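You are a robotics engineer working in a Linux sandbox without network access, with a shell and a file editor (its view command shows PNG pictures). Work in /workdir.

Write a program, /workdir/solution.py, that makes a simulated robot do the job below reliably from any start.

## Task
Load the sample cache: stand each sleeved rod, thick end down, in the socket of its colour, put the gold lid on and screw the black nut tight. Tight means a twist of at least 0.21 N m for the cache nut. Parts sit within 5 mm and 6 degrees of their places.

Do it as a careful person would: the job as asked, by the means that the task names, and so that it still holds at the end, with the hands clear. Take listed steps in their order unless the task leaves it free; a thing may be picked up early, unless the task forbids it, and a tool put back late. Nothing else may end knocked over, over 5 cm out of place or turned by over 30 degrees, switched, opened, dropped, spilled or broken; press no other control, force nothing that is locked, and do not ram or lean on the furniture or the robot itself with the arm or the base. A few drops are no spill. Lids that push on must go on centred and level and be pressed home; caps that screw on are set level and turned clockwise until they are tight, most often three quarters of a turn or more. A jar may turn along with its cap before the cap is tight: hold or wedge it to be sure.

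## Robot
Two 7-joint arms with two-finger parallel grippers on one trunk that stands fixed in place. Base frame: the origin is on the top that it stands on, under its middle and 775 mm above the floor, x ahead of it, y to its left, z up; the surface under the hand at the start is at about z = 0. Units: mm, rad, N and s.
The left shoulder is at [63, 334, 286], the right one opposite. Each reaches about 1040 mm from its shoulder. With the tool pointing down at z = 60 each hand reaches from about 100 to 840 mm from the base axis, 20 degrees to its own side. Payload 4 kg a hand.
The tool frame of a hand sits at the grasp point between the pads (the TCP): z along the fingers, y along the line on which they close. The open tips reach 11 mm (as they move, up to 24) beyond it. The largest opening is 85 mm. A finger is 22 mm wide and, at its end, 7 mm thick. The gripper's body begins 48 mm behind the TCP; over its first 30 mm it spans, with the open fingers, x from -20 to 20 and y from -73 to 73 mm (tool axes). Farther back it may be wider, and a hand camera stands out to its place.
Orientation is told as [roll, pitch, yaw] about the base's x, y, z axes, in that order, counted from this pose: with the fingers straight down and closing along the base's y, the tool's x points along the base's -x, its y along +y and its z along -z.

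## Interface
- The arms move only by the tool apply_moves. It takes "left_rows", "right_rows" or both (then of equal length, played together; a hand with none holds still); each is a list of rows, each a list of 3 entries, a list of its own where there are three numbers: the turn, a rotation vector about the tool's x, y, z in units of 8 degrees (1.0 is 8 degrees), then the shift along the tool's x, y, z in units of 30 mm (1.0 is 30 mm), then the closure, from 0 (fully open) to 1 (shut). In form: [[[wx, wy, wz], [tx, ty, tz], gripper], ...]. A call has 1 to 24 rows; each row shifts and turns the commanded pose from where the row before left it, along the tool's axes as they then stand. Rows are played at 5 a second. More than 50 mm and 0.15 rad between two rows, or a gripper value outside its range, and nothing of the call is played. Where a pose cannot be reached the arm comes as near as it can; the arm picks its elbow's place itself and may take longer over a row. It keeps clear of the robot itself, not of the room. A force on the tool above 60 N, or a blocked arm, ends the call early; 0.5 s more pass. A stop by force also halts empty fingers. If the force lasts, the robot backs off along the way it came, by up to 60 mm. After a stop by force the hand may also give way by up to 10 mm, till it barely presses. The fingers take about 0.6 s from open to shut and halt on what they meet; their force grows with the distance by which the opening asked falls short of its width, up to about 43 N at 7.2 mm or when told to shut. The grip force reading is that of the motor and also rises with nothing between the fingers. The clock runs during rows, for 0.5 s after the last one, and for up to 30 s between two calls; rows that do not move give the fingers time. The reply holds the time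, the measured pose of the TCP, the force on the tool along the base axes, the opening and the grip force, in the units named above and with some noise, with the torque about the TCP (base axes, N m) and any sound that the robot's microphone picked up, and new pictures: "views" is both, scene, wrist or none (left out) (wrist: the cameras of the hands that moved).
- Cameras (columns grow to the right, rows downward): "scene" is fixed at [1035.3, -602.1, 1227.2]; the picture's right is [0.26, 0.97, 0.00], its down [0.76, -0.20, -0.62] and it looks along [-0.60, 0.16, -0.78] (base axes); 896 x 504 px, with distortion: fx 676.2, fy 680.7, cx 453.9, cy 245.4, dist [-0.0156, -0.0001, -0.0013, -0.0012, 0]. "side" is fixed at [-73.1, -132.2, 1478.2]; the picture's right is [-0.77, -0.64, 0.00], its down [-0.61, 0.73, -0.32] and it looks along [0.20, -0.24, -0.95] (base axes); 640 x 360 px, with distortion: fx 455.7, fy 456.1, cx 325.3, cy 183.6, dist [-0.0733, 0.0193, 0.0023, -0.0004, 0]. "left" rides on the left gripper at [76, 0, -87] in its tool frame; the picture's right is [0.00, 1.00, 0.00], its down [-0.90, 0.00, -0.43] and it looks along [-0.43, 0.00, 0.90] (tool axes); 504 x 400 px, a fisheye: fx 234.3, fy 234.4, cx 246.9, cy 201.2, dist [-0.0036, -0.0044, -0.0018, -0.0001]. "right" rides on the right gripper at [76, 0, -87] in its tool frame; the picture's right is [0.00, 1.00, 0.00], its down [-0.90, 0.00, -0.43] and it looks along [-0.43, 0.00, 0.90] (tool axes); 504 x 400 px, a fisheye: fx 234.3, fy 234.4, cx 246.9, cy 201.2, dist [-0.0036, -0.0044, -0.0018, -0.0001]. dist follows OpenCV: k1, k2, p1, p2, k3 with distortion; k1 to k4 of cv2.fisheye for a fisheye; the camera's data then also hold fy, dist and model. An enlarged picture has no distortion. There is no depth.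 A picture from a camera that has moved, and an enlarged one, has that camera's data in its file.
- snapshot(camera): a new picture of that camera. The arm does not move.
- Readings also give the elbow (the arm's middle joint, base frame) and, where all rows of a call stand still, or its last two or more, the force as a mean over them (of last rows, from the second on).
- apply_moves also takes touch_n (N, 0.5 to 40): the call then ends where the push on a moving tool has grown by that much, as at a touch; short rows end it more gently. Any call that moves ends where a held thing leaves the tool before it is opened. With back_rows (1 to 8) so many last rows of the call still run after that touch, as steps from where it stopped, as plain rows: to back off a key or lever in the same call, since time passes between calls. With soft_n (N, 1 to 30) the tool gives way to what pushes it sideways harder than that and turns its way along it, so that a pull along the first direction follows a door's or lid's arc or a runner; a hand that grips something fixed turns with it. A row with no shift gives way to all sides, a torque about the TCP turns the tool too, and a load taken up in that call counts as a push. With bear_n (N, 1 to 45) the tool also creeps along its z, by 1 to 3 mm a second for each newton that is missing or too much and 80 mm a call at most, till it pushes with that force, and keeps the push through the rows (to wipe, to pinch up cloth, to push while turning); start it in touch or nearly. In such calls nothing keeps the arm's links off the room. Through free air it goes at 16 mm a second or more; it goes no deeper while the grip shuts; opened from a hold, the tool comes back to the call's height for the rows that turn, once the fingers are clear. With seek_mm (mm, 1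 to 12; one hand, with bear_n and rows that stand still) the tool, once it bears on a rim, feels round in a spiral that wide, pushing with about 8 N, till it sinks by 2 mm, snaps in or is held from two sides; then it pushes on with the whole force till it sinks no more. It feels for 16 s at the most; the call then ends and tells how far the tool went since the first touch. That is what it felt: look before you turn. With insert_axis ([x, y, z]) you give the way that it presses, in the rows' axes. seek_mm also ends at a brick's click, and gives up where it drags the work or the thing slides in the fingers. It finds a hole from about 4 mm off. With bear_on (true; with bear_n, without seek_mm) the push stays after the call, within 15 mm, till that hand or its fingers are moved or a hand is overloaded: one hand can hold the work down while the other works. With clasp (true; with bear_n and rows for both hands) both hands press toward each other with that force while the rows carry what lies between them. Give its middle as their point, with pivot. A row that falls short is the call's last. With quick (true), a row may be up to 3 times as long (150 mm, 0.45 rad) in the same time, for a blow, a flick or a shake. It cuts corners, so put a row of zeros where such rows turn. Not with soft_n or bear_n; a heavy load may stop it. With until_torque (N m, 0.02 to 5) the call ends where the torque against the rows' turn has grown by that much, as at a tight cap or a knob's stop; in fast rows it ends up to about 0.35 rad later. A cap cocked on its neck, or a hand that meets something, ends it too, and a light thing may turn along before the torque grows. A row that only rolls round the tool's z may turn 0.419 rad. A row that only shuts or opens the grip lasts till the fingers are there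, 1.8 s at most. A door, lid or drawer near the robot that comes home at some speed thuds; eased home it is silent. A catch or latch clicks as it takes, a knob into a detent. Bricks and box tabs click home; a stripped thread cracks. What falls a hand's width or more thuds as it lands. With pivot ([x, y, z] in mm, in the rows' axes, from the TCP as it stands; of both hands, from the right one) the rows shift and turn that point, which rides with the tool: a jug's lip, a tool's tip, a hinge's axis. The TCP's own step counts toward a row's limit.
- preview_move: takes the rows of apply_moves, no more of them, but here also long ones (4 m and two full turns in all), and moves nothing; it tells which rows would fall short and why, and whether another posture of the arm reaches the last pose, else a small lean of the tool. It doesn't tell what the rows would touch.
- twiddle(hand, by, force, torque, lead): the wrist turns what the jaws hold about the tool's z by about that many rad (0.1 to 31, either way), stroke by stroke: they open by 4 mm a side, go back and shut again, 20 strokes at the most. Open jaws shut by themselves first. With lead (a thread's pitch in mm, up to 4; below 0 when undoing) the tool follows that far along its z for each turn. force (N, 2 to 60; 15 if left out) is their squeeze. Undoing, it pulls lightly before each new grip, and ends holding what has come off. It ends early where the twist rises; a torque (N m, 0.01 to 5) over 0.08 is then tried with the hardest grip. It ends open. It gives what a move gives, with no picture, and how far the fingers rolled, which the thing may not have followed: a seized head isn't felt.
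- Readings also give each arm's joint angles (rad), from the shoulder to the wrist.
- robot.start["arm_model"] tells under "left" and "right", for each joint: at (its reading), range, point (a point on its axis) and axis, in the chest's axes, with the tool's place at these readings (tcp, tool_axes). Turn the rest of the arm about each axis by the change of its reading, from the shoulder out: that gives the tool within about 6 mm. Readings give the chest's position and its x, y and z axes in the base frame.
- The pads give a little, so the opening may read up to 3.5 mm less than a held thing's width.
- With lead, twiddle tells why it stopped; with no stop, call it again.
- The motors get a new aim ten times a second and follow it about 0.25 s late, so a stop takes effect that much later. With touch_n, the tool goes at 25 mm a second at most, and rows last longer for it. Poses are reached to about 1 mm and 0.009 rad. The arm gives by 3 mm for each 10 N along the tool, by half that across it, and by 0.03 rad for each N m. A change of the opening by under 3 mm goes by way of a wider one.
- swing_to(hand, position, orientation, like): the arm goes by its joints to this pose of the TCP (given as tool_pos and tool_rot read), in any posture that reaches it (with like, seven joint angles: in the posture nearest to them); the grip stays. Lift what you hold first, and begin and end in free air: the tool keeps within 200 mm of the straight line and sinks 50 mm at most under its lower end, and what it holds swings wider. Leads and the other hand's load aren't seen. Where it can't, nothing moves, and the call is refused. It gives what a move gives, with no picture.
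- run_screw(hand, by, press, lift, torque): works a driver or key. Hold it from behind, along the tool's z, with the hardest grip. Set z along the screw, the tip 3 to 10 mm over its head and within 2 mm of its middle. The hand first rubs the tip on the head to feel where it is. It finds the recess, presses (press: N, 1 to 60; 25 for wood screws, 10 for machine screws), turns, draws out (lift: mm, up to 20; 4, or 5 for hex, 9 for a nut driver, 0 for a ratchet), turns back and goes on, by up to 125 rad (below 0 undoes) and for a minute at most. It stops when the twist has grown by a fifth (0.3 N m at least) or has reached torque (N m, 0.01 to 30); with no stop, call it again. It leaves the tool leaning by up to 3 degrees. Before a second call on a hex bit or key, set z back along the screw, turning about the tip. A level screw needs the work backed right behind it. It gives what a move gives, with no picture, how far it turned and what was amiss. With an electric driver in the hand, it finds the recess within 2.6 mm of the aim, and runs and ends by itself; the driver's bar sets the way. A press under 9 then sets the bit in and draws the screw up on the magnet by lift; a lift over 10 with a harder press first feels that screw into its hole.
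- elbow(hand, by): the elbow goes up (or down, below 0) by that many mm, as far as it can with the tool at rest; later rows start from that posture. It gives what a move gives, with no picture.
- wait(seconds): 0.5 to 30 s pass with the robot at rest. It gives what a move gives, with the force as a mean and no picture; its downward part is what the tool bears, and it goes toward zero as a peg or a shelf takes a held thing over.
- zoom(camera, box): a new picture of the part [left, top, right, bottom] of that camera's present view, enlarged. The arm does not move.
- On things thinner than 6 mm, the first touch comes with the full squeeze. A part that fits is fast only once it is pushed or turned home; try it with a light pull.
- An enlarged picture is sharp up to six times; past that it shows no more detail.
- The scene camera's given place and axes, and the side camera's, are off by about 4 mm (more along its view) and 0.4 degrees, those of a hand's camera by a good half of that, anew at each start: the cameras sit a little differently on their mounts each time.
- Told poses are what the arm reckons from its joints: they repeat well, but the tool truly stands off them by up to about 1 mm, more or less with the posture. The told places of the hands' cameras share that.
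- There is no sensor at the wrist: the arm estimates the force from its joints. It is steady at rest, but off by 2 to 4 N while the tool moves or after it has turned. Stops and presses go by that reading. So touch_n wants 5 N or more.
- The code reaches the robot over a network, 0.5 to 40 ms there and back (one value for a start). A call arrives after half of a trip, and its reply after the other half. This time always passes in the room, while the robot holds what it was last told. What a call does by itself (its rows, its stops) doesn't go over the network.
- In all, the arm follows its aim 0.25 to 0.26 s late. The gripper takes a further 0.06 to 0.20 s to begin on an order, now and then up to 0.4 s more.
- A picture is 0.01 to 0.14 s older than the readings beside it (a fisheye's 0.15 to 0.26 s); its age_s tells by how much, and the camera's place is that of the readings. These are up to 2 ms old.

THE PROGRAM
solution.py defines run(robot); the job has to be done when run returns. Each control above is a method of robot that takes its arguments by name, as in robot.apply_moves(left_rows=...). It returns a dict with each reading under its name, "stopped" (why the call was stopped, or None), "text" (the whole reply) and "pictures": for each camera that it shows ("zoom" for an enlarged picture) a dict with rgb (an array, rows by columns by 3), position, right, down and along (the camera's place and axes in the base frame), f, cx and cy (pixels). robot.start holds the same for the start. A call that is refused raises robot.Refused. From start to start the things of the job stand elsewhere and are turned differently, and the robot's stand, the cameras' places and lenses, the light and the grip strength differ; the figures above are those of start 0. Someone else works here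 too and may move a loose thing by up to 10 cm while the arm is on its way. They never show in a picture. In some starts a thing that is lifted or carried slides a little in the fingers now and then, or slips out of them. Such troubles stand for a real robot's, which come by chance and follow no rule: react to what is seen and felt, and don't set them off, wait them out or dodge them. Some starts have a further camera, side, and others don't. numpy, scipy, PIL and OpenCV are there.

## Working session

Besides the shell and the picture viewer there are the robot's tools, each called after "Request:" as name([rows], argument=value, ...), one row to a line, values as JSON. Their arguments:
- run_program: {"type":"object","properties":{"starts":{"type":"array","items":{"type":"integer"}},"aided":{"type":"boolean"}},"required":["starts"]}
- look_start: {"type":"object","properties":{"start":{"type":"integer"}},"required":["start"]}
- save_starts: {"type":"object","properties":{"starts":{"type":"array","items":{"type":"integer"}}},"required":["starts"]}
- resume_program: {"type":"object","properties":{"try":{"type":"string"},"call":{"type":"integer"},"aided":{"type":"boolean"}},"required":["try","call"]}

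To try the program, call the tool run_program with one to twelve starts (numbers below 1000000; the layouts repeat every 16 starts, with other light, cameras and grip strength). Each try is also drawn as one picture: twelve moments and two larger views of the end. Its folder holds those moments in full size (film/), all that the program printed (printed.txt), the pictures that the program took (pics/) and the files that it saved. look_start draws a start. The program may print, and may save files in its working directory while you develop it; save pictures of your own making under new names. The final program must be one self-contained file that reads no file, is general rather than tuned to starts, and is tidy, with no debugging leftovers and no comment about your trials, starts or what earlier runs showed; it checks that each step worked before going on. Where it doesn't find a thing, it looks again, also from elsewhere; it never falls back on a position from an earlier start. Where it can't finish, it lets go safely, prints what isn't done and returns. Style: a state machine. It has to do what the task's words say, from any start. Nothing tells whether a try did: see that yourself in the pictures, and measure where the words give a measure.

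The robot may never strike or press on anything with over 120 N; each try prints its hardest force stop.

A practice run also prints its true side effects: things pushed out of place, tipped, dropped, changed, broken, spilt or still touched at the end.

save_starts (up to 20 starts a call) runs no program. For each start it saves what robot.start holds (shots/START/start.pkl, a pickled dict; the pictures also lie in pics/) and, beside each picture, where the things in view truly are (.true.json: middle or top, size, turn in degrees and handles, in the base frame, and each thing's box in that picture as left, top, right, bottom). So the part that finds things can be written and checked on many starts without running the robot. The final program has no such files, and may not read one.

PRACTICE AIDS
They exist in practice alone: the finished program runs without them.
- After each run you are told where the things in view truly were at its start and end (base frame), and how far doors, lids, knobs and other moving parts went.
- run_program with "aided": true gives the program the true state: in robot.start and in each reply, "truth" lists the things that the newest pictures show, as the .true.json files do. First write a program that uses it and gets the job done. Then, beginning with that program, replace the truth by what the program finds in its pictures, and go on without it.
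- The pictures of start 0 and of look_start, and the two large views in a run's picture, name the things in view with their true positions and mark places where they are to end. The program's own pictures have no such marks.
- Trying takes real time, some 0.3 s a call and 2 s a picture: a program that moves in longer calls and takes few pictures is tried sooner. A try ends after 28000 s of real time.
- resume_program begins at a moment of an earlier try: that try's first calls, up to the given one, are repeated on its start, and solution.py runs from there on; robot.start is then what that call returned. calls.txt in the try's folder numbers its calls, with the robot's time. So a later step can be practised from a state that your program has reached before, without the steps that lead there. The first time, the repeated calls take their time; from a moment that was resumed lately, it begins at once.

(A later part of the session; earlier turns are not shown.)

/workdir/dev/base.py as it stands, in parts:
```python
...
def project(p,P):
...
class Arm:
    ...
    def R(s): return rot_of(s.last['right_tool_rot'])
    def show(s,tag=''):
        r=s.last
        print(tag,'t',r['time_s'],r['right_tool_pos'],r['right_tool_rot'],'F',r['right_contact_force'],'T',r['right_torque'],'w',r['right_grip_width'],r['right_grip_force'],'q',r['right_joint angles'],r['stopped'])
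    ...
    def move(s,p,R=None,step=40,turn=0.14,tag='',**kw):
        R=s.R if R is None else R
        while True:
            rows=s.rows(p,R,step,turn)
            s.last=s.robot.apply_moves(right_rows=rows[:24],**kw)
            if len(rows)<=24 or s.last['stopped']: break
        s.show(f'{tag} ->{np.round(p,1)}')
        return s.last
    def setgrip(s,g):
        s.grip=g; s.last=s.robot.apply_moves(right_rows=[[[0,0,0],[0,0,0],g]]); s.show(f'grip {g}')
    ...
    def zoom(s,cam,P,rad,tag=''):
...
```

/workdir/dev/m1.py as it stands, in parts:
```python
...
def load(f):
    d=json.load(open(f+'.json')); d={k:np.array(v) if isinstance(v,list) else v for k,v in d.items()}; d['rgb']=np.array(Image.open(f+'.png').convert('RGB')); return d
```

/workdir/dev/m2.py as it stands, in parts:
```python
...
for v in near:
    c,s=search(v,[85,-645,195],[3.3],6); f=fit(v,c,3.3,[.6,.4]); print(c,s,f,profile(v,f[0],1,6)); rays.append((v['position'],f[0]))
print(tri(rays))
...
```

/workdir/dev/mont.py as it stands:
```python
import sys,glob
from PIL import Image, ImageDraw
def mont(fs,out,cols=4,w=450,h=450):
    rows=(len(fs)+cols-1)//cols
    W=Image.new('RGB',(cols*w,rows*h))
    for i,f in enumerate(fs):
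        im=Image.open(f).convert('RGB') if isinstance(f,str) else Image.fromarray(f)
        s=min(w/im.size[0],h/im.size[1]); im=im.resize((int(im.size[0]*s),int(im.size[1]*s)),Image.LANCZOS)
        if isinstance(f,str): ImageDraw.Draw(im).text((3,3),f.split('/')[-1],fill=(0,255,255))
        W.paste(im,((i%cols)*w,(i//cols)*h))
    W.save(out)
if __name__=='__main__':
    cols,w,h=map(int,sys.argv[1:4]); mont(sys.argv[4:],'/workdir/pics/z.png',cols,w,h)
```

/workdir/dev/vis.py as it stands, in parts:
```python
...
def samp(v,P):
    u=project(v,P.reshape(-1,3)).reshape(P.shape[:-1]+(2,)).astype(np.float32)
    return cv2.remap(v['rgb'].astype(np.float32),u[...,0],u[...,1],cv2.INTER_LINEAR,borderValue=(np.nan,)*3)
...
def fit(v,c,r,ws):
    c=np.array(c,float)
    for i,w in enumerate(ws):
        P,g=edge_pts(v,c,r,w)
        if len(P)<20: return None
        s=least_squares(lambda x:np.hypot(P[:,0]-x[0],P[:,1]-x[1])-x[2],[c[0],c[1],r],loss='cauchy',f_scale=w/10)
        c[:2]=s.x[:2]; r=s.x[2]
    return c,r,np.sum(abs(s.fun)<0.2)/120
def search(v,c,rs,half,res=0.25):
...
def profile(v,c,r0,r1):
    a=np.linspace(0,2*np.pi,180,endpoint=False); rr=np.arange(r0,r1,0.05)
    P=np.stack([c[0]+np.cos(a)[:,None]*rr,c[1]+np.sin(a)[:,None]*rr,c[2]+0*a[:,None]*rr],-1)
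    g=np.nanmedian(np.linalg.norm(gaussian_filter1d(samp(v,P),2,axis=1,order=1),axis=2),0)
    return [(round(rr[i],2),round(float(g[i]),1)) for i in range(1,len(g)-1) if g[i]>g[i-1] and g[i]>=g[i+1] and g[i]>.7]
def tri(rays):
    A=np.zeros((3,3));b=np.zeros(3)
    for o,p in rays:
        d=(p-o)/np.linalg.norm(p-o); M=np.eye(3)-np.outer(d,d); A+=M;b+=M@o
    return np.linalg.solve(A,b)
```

View /workdir/pics/z.png

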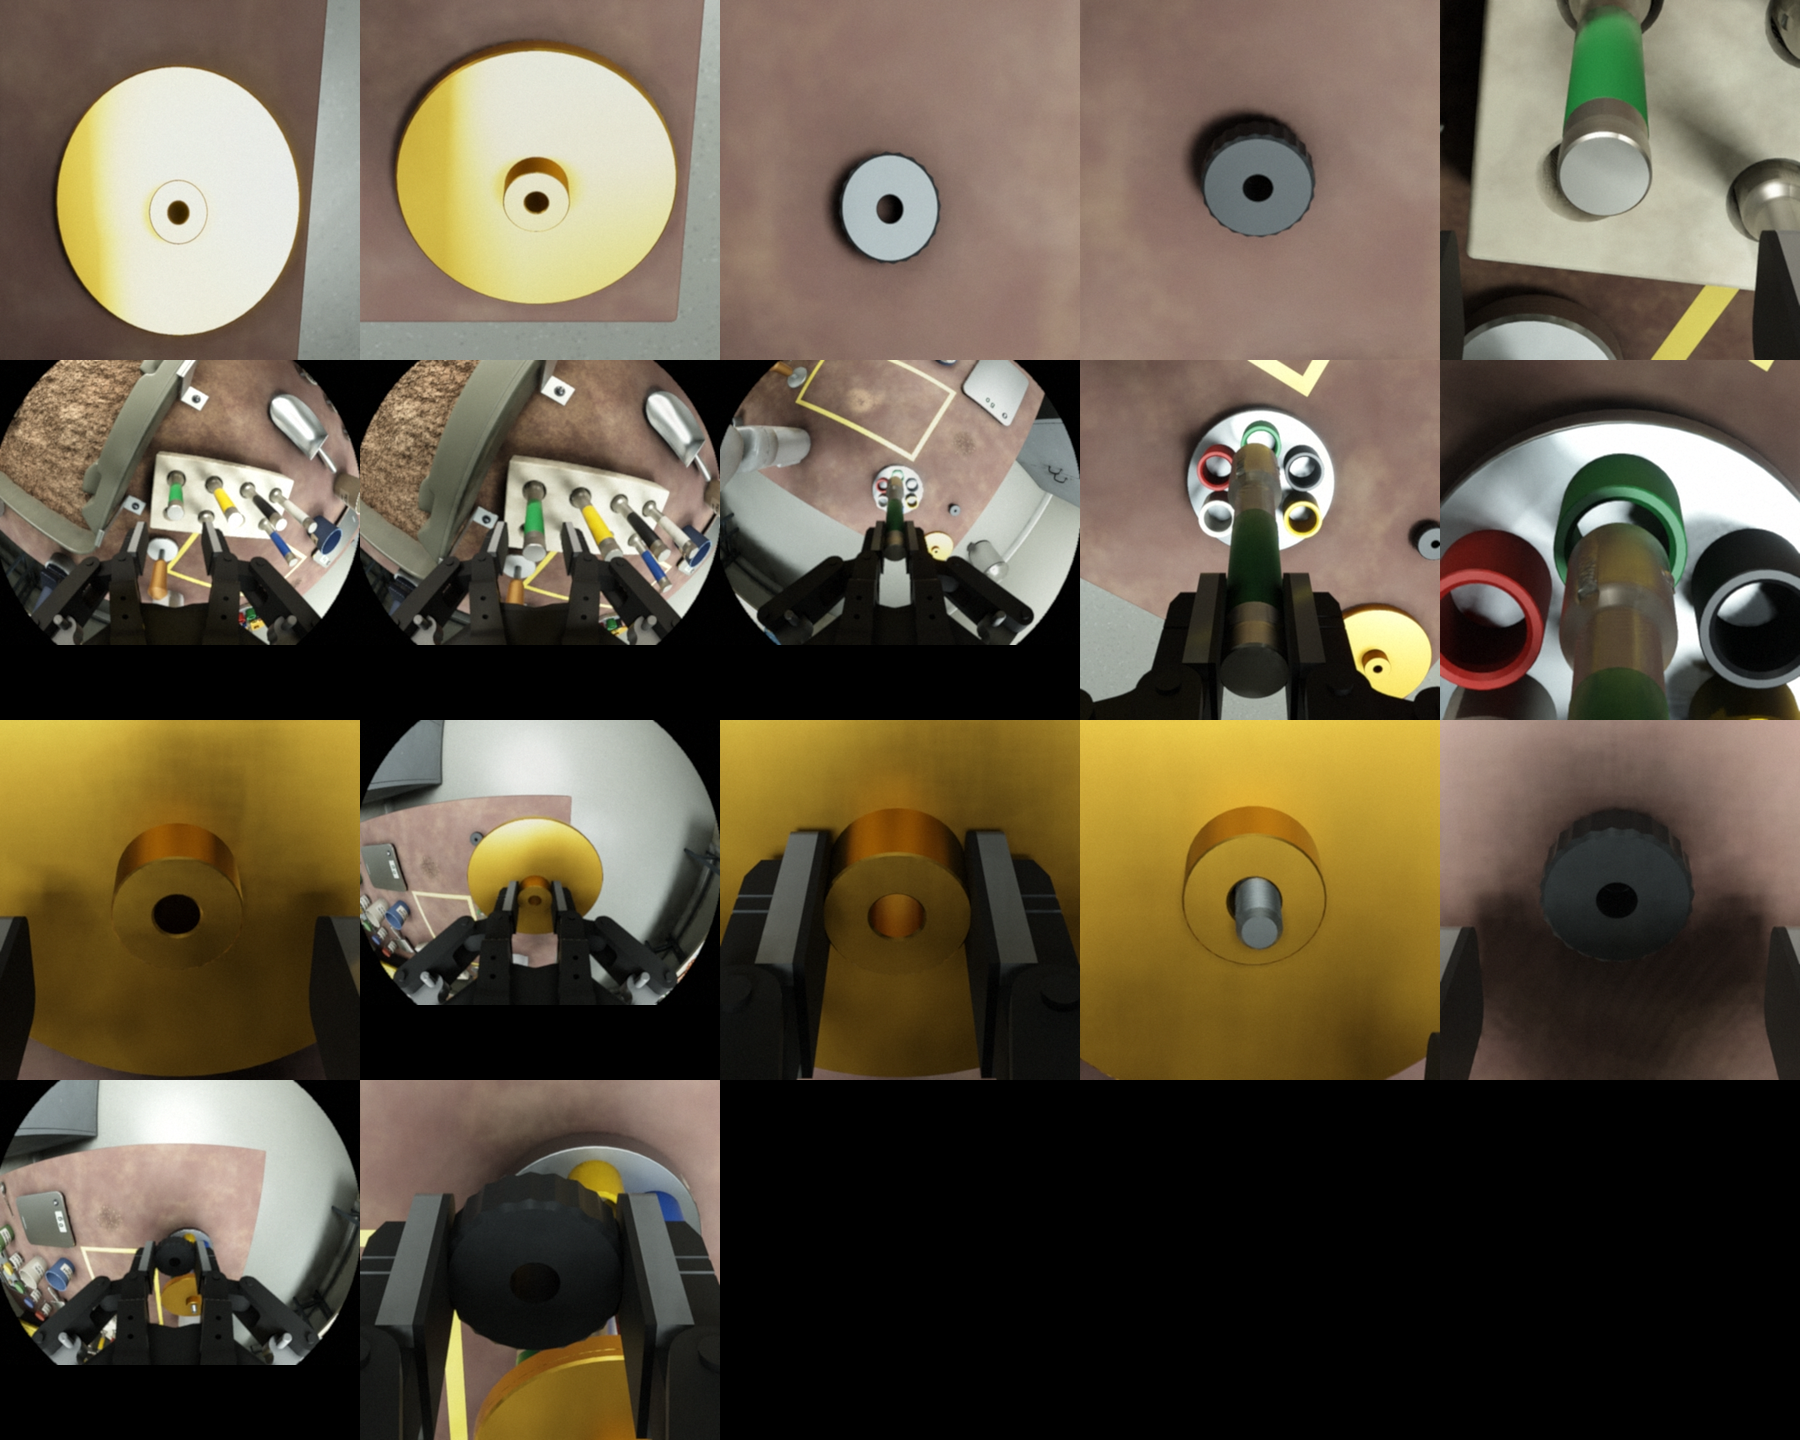

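View /workdir/pics/z2.png

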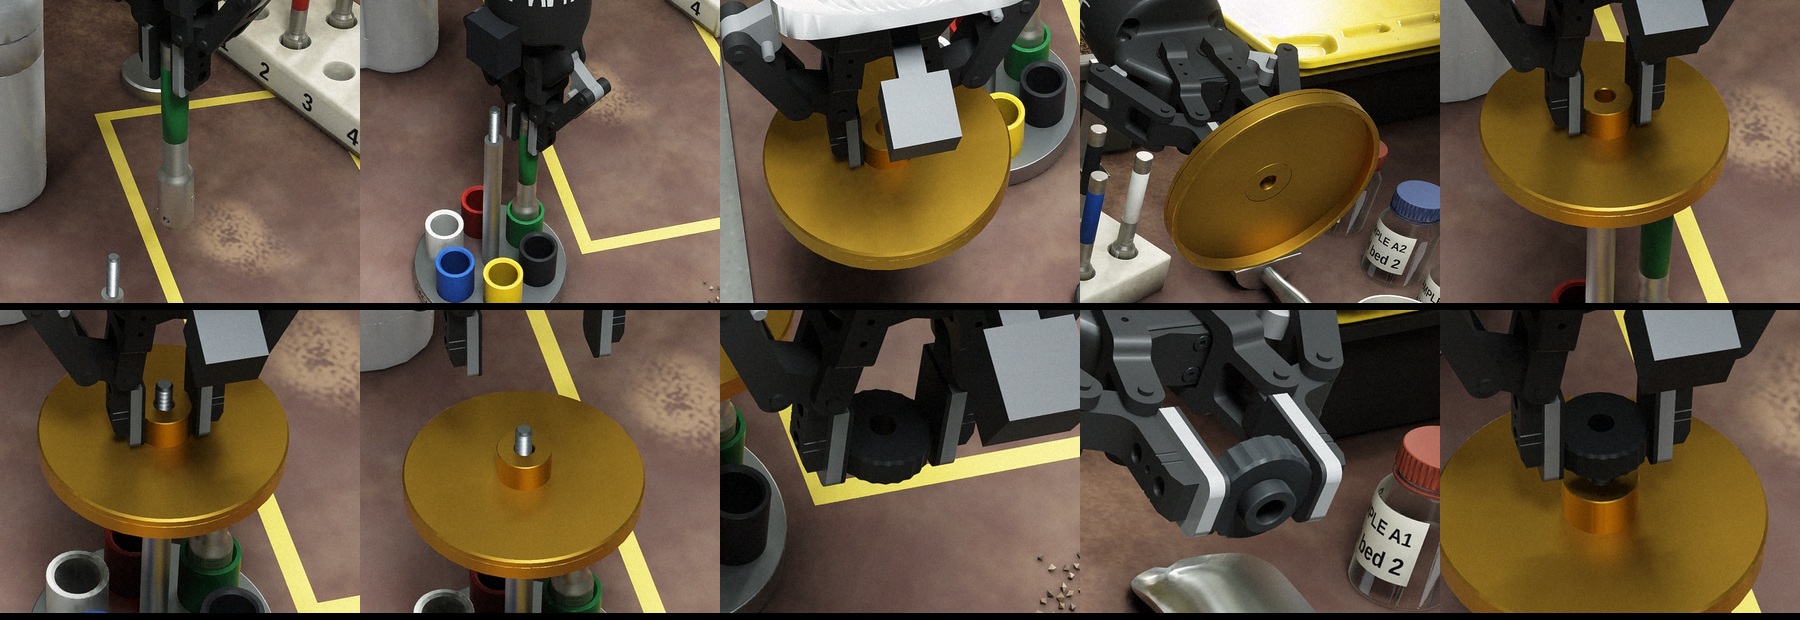

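```bash
cd /workdir; tail -3 runs/004_start3/calls.txt; cat > dev/e3.py <<'E'
def extra(r): print('   |',' / '.join(l for l in r['text'].split('\n') if not l.startswith(('left_','right_','chest','time_s'))), [k for k in r if not k.startswith(('left_','right_','chest','time_s'))])
def run(robot):
    a=Arm(robot); a.show(); a.grip=1
    a.last=robot.twiddle(hand='right',by=6.28,force=15,torque=0.3,lead=1.25); a.show('tw'); extra(a.last)
    r=robot.snapshot(camera='right'); print([t for t in r['truth'] if 'cache' in t['name']])
    for i in range(3):
        a.last=robot.twiddle(hand='right',by=25,force=15,torque=0.3,lead=1.25); a.show('tw'); extra(a.last)
        r=robot.snapshot(camera='right'); print([t for t in r['truth'] if 'cache' in t['name']])
        robot.zoom(camera='scene',box=[437,224,494,281])
E
cat dev/base.py dev/e3.py > solution.py
```

```text
117 141.4 s apply_moves
118 143.8 s apply_moves
119 143.8 s zoom
```

Request:
resume_program(try="004_start3", call=118, aided=true)

```text
start 3: the program ran to its end; ended at 338 s after 11 calls; force stops 0; side effects: none; picture: runs/005_start3/film.png
truly, at the start (base frame, mm): sleeved rod middle [423.0, -219.0, 80.0], turned -178.0 degrees; sleeved rod middle [445.0, -275.0, 80.0], turned -128.0 degrees; sleeved rod middle [400.0, -163.0, 80.0], turned 132.0 degrees; sleeved rod middle [367.0, -242.0, 80.0], turned -18.0 degrees; sleeved rod middle [468.0, -330.0, 80.0], turned -78.0 degrees; sleeved rod middle [412.0, -353.0, 80.0], turned 82.0 degrees; cache lid middle [-14.0, -835.0, 14.0], turned -145.0 degrees; cache nut middle [117.0, -809.0, 9.0], turned 169.0 degrees; weighing cup middle [480.0, -560.0, 40.0], turned -90.0 degrees; rod rack middle [406.0, -258.0, 21.0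], turned -68.0 degrees; jar lid middle [750.0, -280.0, 89.0], turned -102.0 degrees; sample jar middle [750.0, -280.0, 47.0], turned -102.0 degrees; soil scoop middle [610.0, -350.0, 21.0], turned -90.0 degrees; soil cup middle [620.0, -550.0, 48.0], turned -90.0 degrees; soil tamper middle [240.0, -220.0, 68.0], turned -90.0 degrees; jar lid middle [758.0, -375.0, 89.0], turned -94.0 degrees
truly, at the end (base frame, mm): sleeved rod middle [423.0, -219.0, 80.0], turned -178.0 degrees; sleeved rod middle [445.0, -275.0, 80.0], turned -128.0 degrees; sleeved rod middle [120.0, -624.0, 90.0], turned 132.0 degrees; sleeved rod middle [367.0, -242.0, 80.0], turned -18.0 degrees; sleeved rod middle [468.0, -330.0, 80.0], turned -78.0 degrees; sleeved rod middle [412.0, -353.0, 80.0], turned 82.0 degrees; cache lid middle [86.0, -645.0, 169.0], turned -157.0 degrees; cache nut middle [85.0, -645.0, 190.0], turned 146.0 degrees; sample cache middle [85.0, -645.0, 98.0], turned -90.0 degrees; rod rack middle [406.0, -258.0, 21.0], turned -68.0 degrees; jar lid middle [750.0, -280.0, 89.0], turned -102.0 degrees; sample jar middle [750.0, -280.0, 47.0], turned -102.0 degrees; soil scoop middle [610.0, -350.0, 21.0], turned -90.0 degrees; soil tamper middle [240.0, -220.0, 68.0], turned -90.0 degrees; jar lid middle [758.0, -375.0, 89.0], turned -94.0 degrees; bench scale tare button middle [424.0, -785.0, 19.0], slid to -0.0 (shut 0.0, open 2.0)
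truly, parts that move: bench scale tare button slides from 0 (shut) to 2 (open) mm: -0 at the start, -0 to -0 on the way, -0 at the end
.0]}, {'name': 'cache nut', 'centre': [85.0, -645.0, 197.0], 'size': [32.0, 32.0, 17.0], 'yaw': 168.0, 'tilt': 0, 'foot_top_z': [188.0, 205.0]}, {'name': 'sample cache', 'centre': [85.0, -645.0, 98.0], 'size': [128.0, 128.0, 195.0], 'yaw': -90.0, 'tilt': 0, 'foot_top_z': [0.0, 195.0]}]
tw t 240.4 [84.8, -645.2, 212.9] [-0.004, 0.0, -1.05] F [-9.5, 7.8, -1.8] T [-1.51, -0.86, -0.51] w 46.1 0.0 q [0.742, -0.204, 2.155, 2.066, 0.211, 0.97, -2.89] None
   | fingers rolled: 15.184 / strokes: 6 ['stopped', 'text', 'fingers rolled', 'strokes', 'truth', 'pictures']
[{'name': 'cache lid', 'centre': [86.0, -645.0, 169.0], 'size': [114.0, 114.0, 27.0], 'yaw': -157.0, 'tilt': 0, 'foot_top_z': [155.0, 182.0]}, {'name': 'cache nut', 'centre': [85.0, -645.0, 194.0], 'size': [32.0, 32.0, 17.0], 'yaw': 16.0, 'tilt': 0, 'foot_top_z': [185.0, 202.0]}, {'name': 'sample cache', 'centre': [85.0, -645.0, 98.0], 'size': [128.0, 128.0, 195.0], 'yaw': -90.0, 'tilt': 0, 'foot_top_z': [0.0, 195.0]}]
tw t 299.8 [84.9, -645.1, 211.7] [-0.01, -0.01, -0.876] F [-7.9, 5.7, -1.0] T [-1.21, -0.75, -0.44] w 47.2 0.1 q [0.719, -0.197, 2.136, 2.082, 0.208, 0.949, -2.71] None
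   | fingers rolled: 12.392 / strokes: 5 ['stopped', 'text', 'fingers rolled', 'strokes', 'truth', 'pictures']
[{'name': 'cache lid', 'centre': [86.0, -645.0, 169.0], 'size': [114.0, 114.0, 27.0], 'yaw': -157.0, 'tilt': 0, 'foot_top_z': [155.0, 182.0]}, {'name': 'cache nut', 'centre': [85.0, -645.0, 191.0], 'size': [32.0, 32.0, 17.0], 'yaw': 25.0, 'tilt': 0, 'foot_top_z': [183.0, 200.0]}, {'name': 'sample cache', 'centre': [85.0, -645.0, 98.0], 'size': [128.0, 128.0, 195.0], 'yaw': -90.0, 'tilt': 0, 'foot_top_z': [0.0, 195.0]}]
tw t 337.6 [85.4, -645.5, 211.6] [0.009, 0.005, 2.279] F [1.6, -2.0, 0.8] T [0.19, 0.29, -0.01] w 47.2 0.1 q [0.546, -0.749, 1.407, 2.079, 0.778, 1.306, -0.307] the twist at the wrist rose to the torque asked for
   | fingers rolled: 3.805 / strokes: 4 / stopped: the twist at the wrist rose to the torque asked for ['stopped', 'text', 'fingers rolled', 'strokes', 'truth', 'pictures']
[{'name': 'cache lid', 'centre': [86.0, -645.0, 169.0], 'size': [114.0, 114.0, 27.0], 'yaw': -157.0, 'tilt': 0, 'foot_top_z': [155.0, 182.0]}, {'name': 'cache nut', 'centre': [85.0, -645.0, 190.0], 'size': [32.0, 32.0, 17.0], 'yaw': 146.0, 'tilt': 0, 'foot_top_z': [182.0, 199.0]}, {'name': 'sample cache', 'centre': [85.0, -645.0, 98.0], 'size': [128.0, 128.0, 195.0], 'yaw': -90.0, 'tilt': 0, 'foot_top_z': [0.0, 195.0]}]
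```

```bash
cd /workdir; cut -c1-330 runs/005_start3/printed.txt | head -4; cat runs/005_start3/calls.txt | tail -11; grep wait runs/004_start3/printed.txt | cut -c1-200
```

```text
 t 143.8 [84.9, -645.3, 215.4] [-0.001, 0.0, 1.573] F [-0.2, -1.6, 0.8] T [0.35, -0.03, 0.07] w 31.2 35.4 q [0.703, -0.209, 2.112, 2.061, 0.215, 0.981, -0.272] stopped in row 9 (right hand): the force on the tool changed by as much as was asked; the commanded pose now lies on the row's line, as far along as the tool got
tw t 176.2 [85.1, -645.3, 214.6] [-0.007, -0.002, 1.571] F [0.4, -0.3, 0.1] T [0.0, 0.06, 0.05] w 46.1 0.1 q [0.497, -0.482, 1.637, 2.065, 0.536, 1.105, -0.682] None
   | fingers rolled: 6.283 / strokes: 4 ['stopped', 'text', 'fingers rolled', 'strokes', 'truth', 'pictures']
[{'name': 'cache lid', 'centre': [86.0, -645.0, 169.0], 'size': [114.0, 114.0, 27.0], 'yaw': -157.0, 'tilt': 0, 'foot_top_z': [155.0, 182.0]}, {'name': 'cache nut', 'centre': [85.0, -645.0, 197.0], 'size': [32.0, 32.0, 17.0], 'yaw': 168.0, 'tilt': 0, 'foot_top_z': [188.0, 205.0]}, {'name': 'sample cache', 'centre': [85.0, -645.0
119 176.2 s twiddle
120 176.2 s snapshot
121 240.4 s twiddle
122 240.4 s snapshot
123 240.5 s zoom
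124 299.8 s twiddle
125 299.8 s snapshot
126 299.8 s zoom
127 337.6 s twiddle
128 337.7 s snapshot
129 337.7 s zoom
wait t 5.0 [84.6, -644.9, 230.6] [0.0, 0.0, 0.0] F [-1.1, 0.6, 0.4] T [-0.2, 0.1, -0.04] w 85.3 0.2 q [-0.628, 0.147, 0.99, 2.03, -0.143, 1.035, -1.456] None
wait t 7.8 [159.3, -645.5, 229.7] [0.0, 0.002, 0.0] F [-0.5, 0.2, 0.3] T [-0.07, -0.09, -0.12] w 85.3 0.1 q [-0.483, 0.188, 0.925, 1.99, -0.173, 1.044, -1.655] None
wait t 11.0 [26.1, -645.1, 299.9] [0.0, 0.0, 0.0] F [-0.9, -0.4, 1.0] T [-0.11, -0.06, 0.12] w 85.3 0.1 q [-0.665, 0.035, 1.066, 1.868, -0.031, 1.258, -1.401] None
wait t 15.0 [85.1, -644.6, 230.4] [0.002, -0.002, 1.567] F [4.7, -3.4, 1.7] T [0.72, 0.52, 0.06] w 85.3 0.0 q [-0.737, 0.133, 0.855, 2.028, -0.115, 1.031, 0.073] None
wait t 17.0 [84.3, -569.3, 229.8] [-0.003, 0.004, 1.573] F [3.8, -2.7, 1.7] T [0.48, 0.53, 0.29] w 85.3 0.1 q [-0.632, -0.122, 0.773, 2.213, 0.098, 1.014, -0.218] None
wait t 19.6 [85.8, -704.7, 299.5] [-0.002, -0.003, 1.574] F [4.4, -4.0, 1.3] T [0.73, 0.59, 0.19] w 85.3 0.0 q [-0.787, 0.227, 0.899, 1.705, -0.185, 1.302, 0.157] None
wait t 23.6 [84.7, -645.4, 230.4] [0.002, -0.004, 3.14] F [6.9, -7.0, 2.0] T [1.21, 0.85, 0.01] w 85.3 0.1 q [-0.915, 0.117, 0.648, 2.023, -0.08, 1.025, 1.599] None
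wait t 25.8 [9.2, -644.5, 229.5] [0.002, 0.0, 3.142] F [6.6, -5.7, 2.1] T [1.14, 0.64, 0.09] w 85.3 0.0 q [-1.086, 0.129, 0.735, 2.021, -0.103, 1.025, 1.868] None
wait t 28.9 [143.7, -646.0, 299.6] [-0.003, 0.0, 3.14] F [6.9, -5.5, 2.6] T [1.12, 0.9, 0.2] w 85.3 0.0 q [-0.798, 0.063, 0.559, 1.829, -0.037, 1.264, 1.365] None
wait t 33.1 [86.3, -645.0, 230.6] [0.005, 0.004, -1.925] F [5.4, -3.5, 3.1] T [0.86, 0.77, 0.23] w 85.3 0.1 q [-0.998, 0.113, 0.555, 2.019, -0.077, 1.028, 2.808] None
wait t 35.1 [59.6, -716.1, 231.1] [-0.004, -0.004, -1.916] F [5.2, -4.6, 1.6] T [1.02, 0.52, 0.01] w 85.3 0.2 q [-1.122, 0.284, 0.576, 1.824, -0.169, 1.082, 2.985] None
wait t 37.7 [104.7, -588.3, 300.0] [0.0, 0.002, -1.918] F [4.5, -3.7, 1.9] T [0.81, 0.58, 0.23] w 85.3 0.0 q [-0.892, -0.113, 0.459, 1.981, 0.052, 1.264, 2.555] None
```

```bash
cd /workdir; cat > dev/e4.py <<'E'
def extra(r): return ' / '.join(l for l in r['text'].split('\n') if not l.startswith(('left_','right_','chest','time_s','right j')))
def run(robot):
    a=Arm(robot); a.show(); a.grip=1
    a.setgrip(1)
    def nut():
        r=robot.snapshot(camera='right'); return [(t['yaw'],t['centre'][2]) for t in r['truth'] if 'cache' in t['name']]
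    for i in range(14):
        a.last=r=robot.apply_moves(right_rows=[[[0,0,0.125],[0,0,0],1]]*2+[[[0,0,0],[0,0,0],1]]*2)
        print(i,round(np.degrees(r['right_tool_rot'][2]),1),r['right_torque'],r['right_grip_force'],nut(),extra(r))
    a.setgrip(.5)
    a.move(a.p+[0,0,60])
    p=a.p; R=a.R
    rng=np.random.default_rng(0)
    for i in range(10):
        d=rng.normal(size=3)*[10,10,3] if i%3==0 else rng.normal(size=3)*.6
        p=p+d; out=[]
        a.last=robot.apply_moves(right_rows=[[[0,0,0],(R.T@d/30).tolist(),.5]]); out.append(np.round(a.p-p,1))
        for k in range(2):
            a.last=robot.apply_moves(right_rows=[[[0,0,0],[0,0,0],.5]]*3); out.append(np.round(a.p-p,1))
        print(np.round(d,1),*out,a.last['right_tool_rot'])
E
cat dev/base.py dev/e4.py > solution.py
```

```text
(no output)
```

Request:
resume_program(try="005_start3", call=127, aided=true)

```text
start 3: the program ran to its end; ended at 389 s after 61 calls; force stops 0; side effects: none; picture: runs/006_start3/film.png
truly, at the start (base frame, mm): sleeved rod middle [423.0, -219.0, 80.0], turned -178.0 degrees; sleeved rod middle [445.0, -275.0, 80.0], turned -128.0 degrees; sleeved rod middle [400.0, -163.0, 80.0], turned 132.0 degrees; sleeved rod middle [367.0, -242.0, 80.0], turned -18.0 degrees; sleeved rod middle [468.0, -330.0, 80.0], turned -78.0 degrees; sleeved rod middle [412.0, -353.0, 80.0], turned 82.0 degrees; cache lid middle [-14.0, -835.0, 14.0], turned -145.0 degrees; cache nut middle [117.0, -809.0, 9.0], turned 169.0 degrees; weighing cup middle [480.0, -560.0, 40.0], turned -90.0 degrees; rod rack middle [406.0, -258.0, 21.0], turned -68.0 degrees; jar lid middle [750.0, -280.0, 89.0], turned -102.0 degrees; sample jar middle [750.0, -280.0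, 47.0], turned -102.0 degrees; soil scoop middle [610.0, -350.0, 21.0], turned -90.0 degrees; soil cup middle [620.0, -550.0, 48.0], turned -90.0 degrees; soil tamper middle [240.0, -220.0, 68.0], turned -90.0 degrees; jar lid middle [758.0, -375.0, 89.0], turned -94.0 degrees
truly, at the end (base frame, mm): sleeved rod middle [423.0, -219.0, 80.0], turned -178.0 degrees; sleeved rod middle [445.0, -275.0, 80.0], turned -128.0 degrees; sleeved rod middle [120.0, -625.0, 90.0], turned 131.0 degrees; sleeved rod middle [367.0, -242.0, 80.0], turned -18.0 degrees; sleeved rod middle [468.0, -330.0, 80.0], turned -78.0 degrees; sleeved rod middle [412.0, -353.0, 80.0], turned 82.0 degrees; cache lid middle [86.0, -644.0, 168.0], turned -159.0 degrees; cache nut middle [85.0, -645.0, 190.0], turned 128.0 degrees; sample cache middle [85.0, -645.0, 98.0], turned -91.0 degrees; rod rack middle [406.0, -258.0, 21.0], turned -68.0 degrees; jar lid middle [750.0, -280.0, 89.0], turned -102.0 degrees; sample jar middle [750.0, -280.0, 47.0], turned -102.0 degrees; soil scoop middle [610.0, -350.0, 21.0], turned -90.0 degrees; soil tamper middle [240.0, -220.0, 68.0], turned -90.0 degrees; jar lid middle [758.0, -375.0, 89.0], turned -94.0 degrees; sample jar middle [758.0, -375.0, 47.0], turned -94.0 degrees
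truly, parts that move: bench scale tare button slides from 0 (shut) to 2 (open) mm: -0 at the start, -0 to -0 on the way, -0 at the end
2, -2.3, 1.1] T [0.22, 0.27, -0.03] w 30.8 36.1 q [0.546, -0.749, 1.407, 2.079, 0.778, 1.306, -0.307] None
0 128.8 [0.42, 0.14, 0.25] 35.8 [(-157.0, 169.0), (144.0, 190.0), (-90.0, 98.0)] 
1 127.1 [0.4, 0.08, 0.19] 35.4 [(-157.0, 169.0), (143.0, 190.0), (-90.0, 98.0)] 
2 124.9 [0.27, 0.17, 0.48] 36.2 [(-158.0, 169.0), (141.0, 190.0), (-90.0, 98.0)] 
3 123.1 [0.19, -0.13, 0.27] 36.2 [(-158.0, 169.0), (139.0, 190.0), (-90.0, 98.0)] 
4 121.1 [0.42, -0.13, 0.19] 35.7 [(-158.0, 169.0), (138.0, 190.0), (-90.0, 98.0)] 
5 119.3 [0.26, 0.12, 0.23] 35.5 [(-158.0, 169.0), (136.0, 190.0), (-90.0, 98.0)] 
6 117.1 [0.12, 0.42, 0.35] 35.4 [(-158.0, 169.0), (135.0, 190.0), (-90.0, 98.0)] 
7 115.3 [0.37, 0.22, 0.34] 35.4 [(-158.0, 169.0), (133.0, 190.0), (-90.0, 98.0)] 
8 113.2 [0.31, 0.03, 0.26] 35.7 [(-158.0, 169.0), (132.0, 190.0), (-90.0, 98.0)] 
9 111.3 [0.22, 0.11, 0.39] 35.6 [(-158.0, 168.0), (130.0, 190.0), (-90.0, 98.0)] 
10 109.4 [0.08, 0.16, 0.16] 35.9 [(-159.0, 168.0), (129.0, 190.0), (-90.0, 98.0)] 
11 107.2 [0.07, 0.31, 0.26] 35.6 [(-159.0, 168.0), (129.0, 190.0), (-91.0, 98.0)] 
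12 105.2 [0.13, 0.04, 0.32] 36.1 [(-159.0, 168.0), (128.0, 190.0), (-91.0, 98.0)] 
13 103.3 [0.11, 0.33, 0.24] 35.8 [(-159.0, 168.0), (128.0, 190.0), (-91.0, 98.0)] 
grip 0.5 t 358.7 [85.4, -645.5, 211.2] [0.005, 0.01, 1.79] F [-0.3, -0.9, 0.8] T [0.08, 0.11, -0.22] w 42.8 0.0 q [0.515, -0.623, 1.504, 2.08, 0.688, 1.196, -0.665] None
 ->[  85.4 -645.5  271.2] t 359.6 [85.2, -645.1, 271.5] [0.007, 0.012, 1.791] F [1.2, -1.3, 0.2] T [0.31, 0.24, -0.02] w 42.8 0.1 q [0.421, -0.571, 1.363, 1.951, 0.585, 1.354, -0.583] None
[ 1.3 -1.3  1.9] [ 0.7 -0.2  0.6] [ 0.7 -0.3  0.6] [ 0.7 -0.3  0.6] [0.007, 0.01, 1.791]
[ 0.1 -0.3  0.2] [0.7 0.  0.4] [0.7 0.  0.4] [0.7 0.  0.4] [0.007, 0.01, 1.791]
[ 0.8  0.6 -0.4] [-0.1 -0.5  0.8] [-0.1 -0.5  0.8] [-0.1 -0.5  0.8] [0.007, 0.01, 1.791]
[-12.7  -6.2   0.1] [ 0.8 -0.7  0.6] [ 0.8 -0.5  0.5] [ 0.8 -0.5  0.5] [0.007, 0.011, 1.791]
[-1.4 -0.1 -0.7] [1.1 0.  0.2] [ 1.2 -0.1  0.3] [ 1.2 -0.1  0.3] [0.007, 0.011, 1.791]
[-0.4 -0.3 -0.2] [0.5 0.3 0.4] [ 0.5 -0.4  0.3] [ 0.5 -0.4  0.3] [0.007, 0.011, 1.791]
[ 4.1 10.4 -0.4] [0.5 0.3 0.2] [ 0.4  0.  -0. ] [ 0.4  0.  -0. ] [0.007, 0.011, 1.791]
[ 0.8 -0.4  0.2] [ 0.3  0.1 -0.4] [ 0.3  0.1 -0.4] [ 0.3  0.1 -0.4] [0.007, 0.011, 1.791]
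[ 0.5  0.1 -0.4] [ 1.  -0.1  0. ] [ 1.  -0.1  0.1] [ 1.  -0.1  0.1] [0.007, 0.011, 1.791]
[-9.2 -4.6  0.7] [ 0.3 -0.3  0.1] [ 0.4 -0.2  0.1] [ 0.4 -0.2 -0. ] [0.007, 0.01, 1.791]
```

```bash
cd /workdir; cat > dev/e4.py <<'E'
def extra(r): return ' / '.join(l for l in r['text'].split('\n') if not l.startswith(('left_','right_','chest','time_s','right j')))
def run(robot):
    a=Arm(robot); a.show(); a.grip=1
    def tq(n=10):
        T=np.array([robot.wait(seconds=0.5)['right_torque'] for k in range(n)]); return round(T[:,2].mean(),3),round(T[:,2].std(),3)
    print('free',*tq(20)); print(robot.wait(seconds=2)['text'].replace('\n',' | ')[330:700])
    a.setgrip(1)
    print('gripped',*tq())
    def nut():
        r=robot.snapshot(camera='right'); return [int(t['yaw']) for t in r['truth'] if 'cache' in t['name']]
    for d in [-2,-2,-4,-8,-8,-8,-8,-8]+[8]*5+[4]*14:
        a.last=r=robot.apply_moves(right_rows=[[[0,0,d/16],[0,0,0],1]]*2)
        print(d,round(np.degrees(r['right_tool_rot'][2]),1),r['right_torque'][2],*tq(),nut(),extra(r))
    a.setgrip(.5)
    print('free',*tq(20))
    a.move(a.p+[0,0,60])
    print(' '*3000)
E
cat dev/base.py dev/e4.py > solution.py
```

```text
(no output)
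```

Request:
resume_program(try="005_start3", call=127, aided=true)

```text
start 3: the program ran to its end; ended at 697 s after 378 calls; force stops 0; side effects: none; picture: runs/007_start3/film.png
truly, at the start (base frame, mm): sleeved rod middle [423.0, -219.0, 80.0], turned -178.0 degrees; sleeved rod middle [445.0, -275.0, 80.0], turned -128.0 degrees; sleeved rod middle [400.0, -163.0, 80.0], turned 132.0 degrees; sleeved rod middle [367.0, -242.0, 80.0], turned -18.0 degrees; sleeved rod middle [468.0, -330.0, 80.0], turned -78.0 degrees; sleeved rod middle [412.0, -353.0, 80.0], turned 82.0 degrees; cache lid middle [-14.0, -835.0, 14.0], turned -145.0 degrees; cache nut middle [117.0, -809.0, 9.0], turned 169.0 degrees; weighing cup middle [480.0, -560.0, 40.0], turned -90.0 degrees; rod rack middle [406.0, -258.0, 21.0], turned -68.0 degrees; jar lid middle [750.0, -280.0, 89.0], turned -102.0 degrees; sample jar middle [750.0, -280.0, 47.0], turned -102.0 degrees; soil scoop middle [610.0, -350.0, 21.0], turned -90.0 degrees; soil cup middle [620.0, -550.0, 48.0], turned -90.0 degrees; soil tamper middle [240.0, -220.0, 68.0], turned -90.0 degrees; jar lid middle [758.0, -375.0, 89.0], turned -94.0 degrees
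truly, at the end (base frame, mm): sleeved rod middle [423.0, -219.0, 80.0], turned -178.0 degrees; sleeved rod middle [445.0, -275.0, 80.0], turned -128.0 degrees; sleeved rod middle [122.0, -627.0, 90.0], turned 125.0 degrees; sleeved rod middle [367.0, -242.0, 80.0], turned -18.0 degrees; sleeved rod middle [468.0, -330.0, 80.0], turned -78.0 degrees; sleeved rod middle [412.0, -353.0, 80.0], turned 82.0 degrees; cache lid middle [85.0, -643.0, 168.0], turned -165.0 degrees; cache nut middle [85.0, -643.0, 190.0], turned 121.0 degrees; sample cache middle [85.0, -643.0, 98.0], turned -97.0 degrees; rod rack middle [406.0, -258.0, 21.0], turned -68.0 degrees; jar lid middle [750.0, -280.0, 89.0], turned -102.0 degrees; sample jar middle [750.0, -280.0, 47.0], turned -102.0 degrees; soil scoop middle [610.0, -350.0, 21.0], turned -90.0 degrees; soil tamper middle [240.0, -220.0, 68.0], turned -90.0 degrees; jar lid middle [758.0, -375.0, 89.0], turned -94.0 degrees; sample jar middle [758.0, -375.0, 47.0], turned -94.0 degrees
truly, parts that move: bench scale tare button slides from 0 (shut) to 2 (open) mm: -0 at the start, -0 to -0 on the way, -0 at the end
```

```bash
cd /workdir; cut -c1-400 runs/007_start3/printed.txt | grep -v '^ *$'
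```

```text
 t 337.6 [85.7, -645.6, 211.6] [0.009, 0.005, 2.279] F [1.6, -2.0, 0.8] T [0.19, 0.29, -0.01] w 47.2 0.2 q [0.546, -0.749, 1.407, 2.079, 0.778, 1.306, -0.307] the twist at the wrist rose to the torque asked for
free -0.028 0.027
[300.0, 115.9, 557.0] | right_tool_pos: [85.7, -645.6, 211.6] | right_tool_rot: [0.009, 0.005, 2.279] | right_contact_force: [1.0, -2.0, 1.2] | right_mean force: [1.04, -2.01, 1.24] | right_torque: [0.17, 0.2, -0.1] | right_grip_width: 47.2 | right_grip_force: 0.1 | right_joint angles: [0.546, -0.749, 1.407, 2.079, 0.778, 1.306, -0.307] | right_elbow: [-174.9, -486.0,
grip 1 t 361.8 [85.7, -645.6, 211.6] [0.009, 0.007, 2.279] F [2.0, -2.1, 1.2] T [0.22, 0.36, -0.13] w 30.8 35.5 q [0.546, -0.749, 1.407, 2.079, 0.778, 1.306, -0.307] None
gripped -0.053 0.061
-2 132.0 -0.21 -0.036 0.095 [-157, 147, -90] 
-2 133.9 -0.19 0.074 0.055 [-157, 149, -90] 
-4 138.1 -0.25 -0.145 0.034 [-157, 153, -90] 
-8 146.2 -0.17 -0.143 0.023 [-157, 161, -90] 
-8 154.3 -0.14 -0.14 0.012 [-157, 169, -90] 
-8 162.3 0.05 0.074 0.016 [-157, 177, -90] 
-8 170.4 0.03 0.025 0.014 [-157, -175, -90] 
-8 178.3 0.05 0.07 0.01 [-157, -167, -90] 
8 170.7 0.0 -0.019 0.014 [-157, -174, -90] 
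8 162.3 -0.06 -0.083 0.028 [-157, 177, -90] 
8 154.4 -0.05 -0.064 0.008 [-157, 169, -90] 
8 146.8 0.01 -0.092 0.03 [-157, 161, -90] 
8 138.8 0.22 0.152 0.032 [-157, 154, -90] 
4 134.9 0.37 0.049 0.07 [-158, 150, -90] 
4 131.2 0.25 0.076 0.086 [-158, 146, -90] 
4 127.1 0.44 0.097 0.089 [-158, 142, -90] 
4 123.3 0.35 0.087 0.128 [-158, 139, -90] 
4 119.3 0.4 0.145 0.088 [-158, 136, -90] 
4 115.4 0.58 0.023 0.093 [-158, 132, -90] 
4 111.3 0.47 0.232 0.148 [-160, 129, -92] 
4 107.6 0.59 0.224 0.05 [-161, 126, -93] 
4 103.0 0.32 0.092 0.135 [-163, 124, -95] 
4 99.3 0.33 0.205 0.079 [-163, 123, -95] 
4 95.1 0.54 -0.019 0.12 [-163, 123, -95] 
4 91.3 0.24 -0.098 0.172 [-163, 123, -95] 
4 87.1 0.34 0.139 0.11 [-165, 121, -97] 
4 83.1 0.17 0.065 0.076 [-165, 121, -97] 
grip 0.5 t 675.6 [85.4, -645.8, 211.3] [0.002, 0.01, 1.44] F [0.3, -0.2, 0.1] T [-0.01, -0.01, -0.03] w 42.4 0.1 q [0.506, -0.532, 1.588, 2.079, 0.606, 1.126, -0.902] None
free 0.006 0.019
 ->[  85.4 -645.8  271.3] t 697.0 [85.3, -645.2, 271.2] [0.002, 0.012, 1.44] F [-0.4, -0.8, -1.6] T [-0.05, 0.01, -0.06] w 42.4 0.1 q [0.386, -0.489, 1.421, 1.95, 0.511, 1.299, -0.831] None
```

```bash
cd /workdir; cat > dev/m3.py <<'E'
from vis import *
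log=pickle.load(open('runs/004_start3/log.pkl','rb'))
obs=[]
for i in range(12):
    _,_,v,p,R=log[2*i]
    cs=[];
    for k in range(6):
        a=np.radians(30+60*k)
        c,s=search(v,[85+40*np.cos(a),-645+40*np.sin(a),52],[15.7,13.2,11.7],6); f=fit(v,c,13.2,[.8,.5])
        if f and f[2]>.6 and s>.45: obs.append((i,k,project(v,f[0])[0],v,p,f[1],f[0]))
    _,_,v,p,R=log[2*i+1]
    c,s=search(v,[85,-645,195],[3.2],6); f=fit(v,c,3.2,[.6,.4])
    print(i,np.round(c,1),round(s,2),f and np.round(f[1:],2),len(obs), v['position']-p-R@[75.6,0,-87.2])
    if f and f[2]>.6 and s>.45: obs.append((i,6,project(v,f[0])[0],v,p,f[1],f[0]))
t=np.radians(25.5); M=np.array([[0,1,0],[-np.cos(t),0,-np.sin(t)],[-np.sin(t),0,np.cos(t)]]).T
def corr(v,p,x,mode):
    A=np.array([v['right'],v['down'],v['along']]).T; R=A@M.T
    pos=(v['position'] if mode==0 else p+R@[75.6,0,-87.2])+R@x[:3]; A=R@Rot.from_rotvec(x[3:6]).as_matrix()@M
    return dict(v,position=pos,right=A[:,0],down=A[:,1],along=A[:,2])
for mode in (0,1):
    def res(x):
        out=[]
        for i,k,u,v,p,r,c in obs:
            a=np.radians(30+60*k)+x[8]
            P=[x[6]+x[9]*np.cos(a),x[7]+x[9]*np.sin(a),x[10]] if k<6 else [x[6],x[7],195]
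            w=corr(v,p,x,mode); out.append((project(w,np.array(P))[0]-u)/v['f']*np.linalg.norm(P-w['position']))
        return np.ravel(out)
    s=least_squares(res,[0,0,0,0,0,0,85,-645,0,40,52],loss='soft_l1',f_scale=.2)
    print(mode,s.x[:3],np.degrees(s.x[3:6]),s.x[6:],np.std(s.fun),np.median(abs(s.fun)))
    x=s.x
    for j,P in [(24,[-14,-835,27]),(26,[117,-809,17])]:
        rays=[]
        for jj in (j,j+1,{24:36,26:45}[j]):
            w=corr(log[jj][2],log[jj][3],x,mode); c,sc=search(w,P,[4.6],4); f=fit(w,c,4.6,[1,.5]); rays.append((w['position'],f[0]))
            if mode: print(log[jj][0],f[0],round(f[1],2),[(float(a),b) for a,b in profile(w,f[0],2,20) if b>1.5])
        print(tri(rays))
w=corr(log[24][2],log[24][3],x,1);w2=corr(log[25][2],log[25][3],x,1)
fs=[fit(u,[-14,-835,12],56,[3,1,.7]) for u in (w,w2)]; print(fs,tri([(w['position'],fs[0][0]),(w2['position'],fs[1][0])]))
w=corr(log[28][2],log[28][3],x,1); c,sc=search(w,[400,-163,152],[7.2],4); f=fit(w,c,7.2,[.7,.4]); print(f,[(float(a),b) for a,b in profile(w,f[0],2,12)])
w=corr(log[2][2],log[2][3],x,1)
for k in range(6):
    a=np.radians(30+60*k); print([(float(a),b) for a,b in profile(w,[x[6]+x[9]*np.cos(a),x[7]+x[9]*np.sin(a),x[10]],9,18) if b>3])
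print([(float(a),b) for a,b in profile(w,[x[6],x[7],18],58,68) if b>2])
# side view of the held rod
_,_,v,p,R=log[33]; n=v['right']; g=np.arange(-20,20,.2); h=np.arange(10,-150,-.2)
P=p+g[None,:,None]*n+h[:,None,None]*np.array([0,0,1.]); I=np.nan_to_num(samp(v,P)).astype('u1').transpose(1,0,2).copy()
for k in range(0,800,50): cv2.line(I,(k,0),(k,15),(255,255,0)); cv2.putText(I,str(k//5-10),(k,28),0,.4,(255,255,0))
cv2.imwrite('pics/z.png',I[...,::-1])
E
python3 dev/m3.py
```

```text
0 [  87.4 -645.4  195. ] 0.7 [3.   0.87] 6 [1.3 0.4 0.1]
1 [  87.1 -645.4  195. ] 0.93 [3.47 0.68] 13 [ 0.83  0.2  -0.15]
2 [  87.6 -645.9  195. ] 0.81 [3.02 0.91] 20 [1.2 0.6 0. ]
3 [  87.1 -643.1  195. ] 0.46 [2.99 0.98] 26 [1.31 0.37 0.05]
4 [  86.9 -643.6  195. ] 0.94 [3.03 1.  ] 33 [1.3  0.35 0.2 ]
5 [  87.1 -642.6  195. ] 0.42 [2.97 0.9 ] 39 [1.13 0.26 0.13]
6 [  84.4 -643.1  195. ] 0.64 [3.01 0.8 ] 45 [1.05 0.65 0.  ]
7 [  84.6 -643.4  195. ] 0.93 [3.03 1.  ] 52 [1.1  0.39 0.3 ]
8 [  84.6 -643.6  195. ] 0.82 [3. 1.] 59 [1.4  0.18 0.1 ]
9 [  84.6 -645.6  195. ] 0.94 [3.02 1.  ] 66 [ 1.31  0.77 -0.  ]
10 [  84.4 -645.4  195. ] 0.94 [3.03 1.  ] 73 [1.07 0.45 0.  ]
11 [  84.4 -645.9  195. ] 0.95 [3.04 1.  ] 80 [ 1.44  0.68 -0.15]
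0 [0.88 0.68 0.01] [-0.22  0.15  0.08] [  85.88 -644.63   -0.     40.01   52.01] 0.13764934399670337 0.07293709174800195
[ -13.47 -835.15   25.28]
[ 118.17 -808.08   14.36]
1 [0.93 0.48 0.12] [-0.25  0.16 -0.01] [  84.68 -645.08   -0.     40.     52.  ] 0.107027622408002 0.05971608181349223
lid [ -14.54 -835.37   27.  ] 4.85 [(4.85, 17.2), (12.45, 7.8), (13.1, 6.6)]
lid [ -14.58 -835.38   27.  ] 4.89 [(4.85, 17.0), (12.55, 8.5), (13.1, 6.6)]
lidnear [ -13.98 -837.33   27.  ] 4.57 [(4.6, 9.0), (12.8, 1.6)]
[ -14.58 -835.63   25.41]
nut [ 116.84 -807.13   17.  ] 4.24 [(4.25, 22.6), (15.1, 20.3), (15.95, 5.0)]
nut [ 118.31 -809.66   17.  ] 4.26 [(4.25, 13.6), (15.05, 8.9), (15.7, 1.9), (15.9, 1.6), (16.0, 1.8), (16.15, 1.8)]
nutnear [ 117.25 -810.39   17.  ] 4.26 [(4.25, 6.5), (14.85, 1.6)]
[ 116.99 -808.45   13.96]
[(array([ -14.6 , -835.38,   12.  ]), np.float64(56.240710220449884), np.float64(1.0)), (array([ -14.51, -835.41,   12.  ]), np.float64(56.26611891607383), np.float64(1.0))] [ -14.6  -835.39   11.81]
(array([ 401.24, -159.76,  152.  ]), np.float64(7.573675536958742), np.float64(0.95)) [(7.55, 18.0), (8.25, 5.0), (9.15, 0.9), (9.25, 1.0), (9.35, 1.0), (9.6, 0.8), (9.8, 0.8), (10.1, 0.7), (10.3, 0.8), (10.75, 0.7), (10.95, 0.8), (11.4, 0.7)]
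[(11.5, 3.2), (13.15, 6.4), (15.4, 5.4), (15.75, 5.8)]
[(11.5, 3.9), (13.2, 4.2), (15.65, 5.1), (15.75, 5.0)]
[(11.55, 11.2), (15.9, 14.0)]
[(11.65, 6.0), (13.2, 10.1), (15.1, 3.5), (15.65, 11.8)]
[(11.45, 9.7), (13.2, 7.9), (15.8, 5.2)]
[(13.1, 9.1), (15.6, 9.7)]
[(63.3, 11.4)]
```

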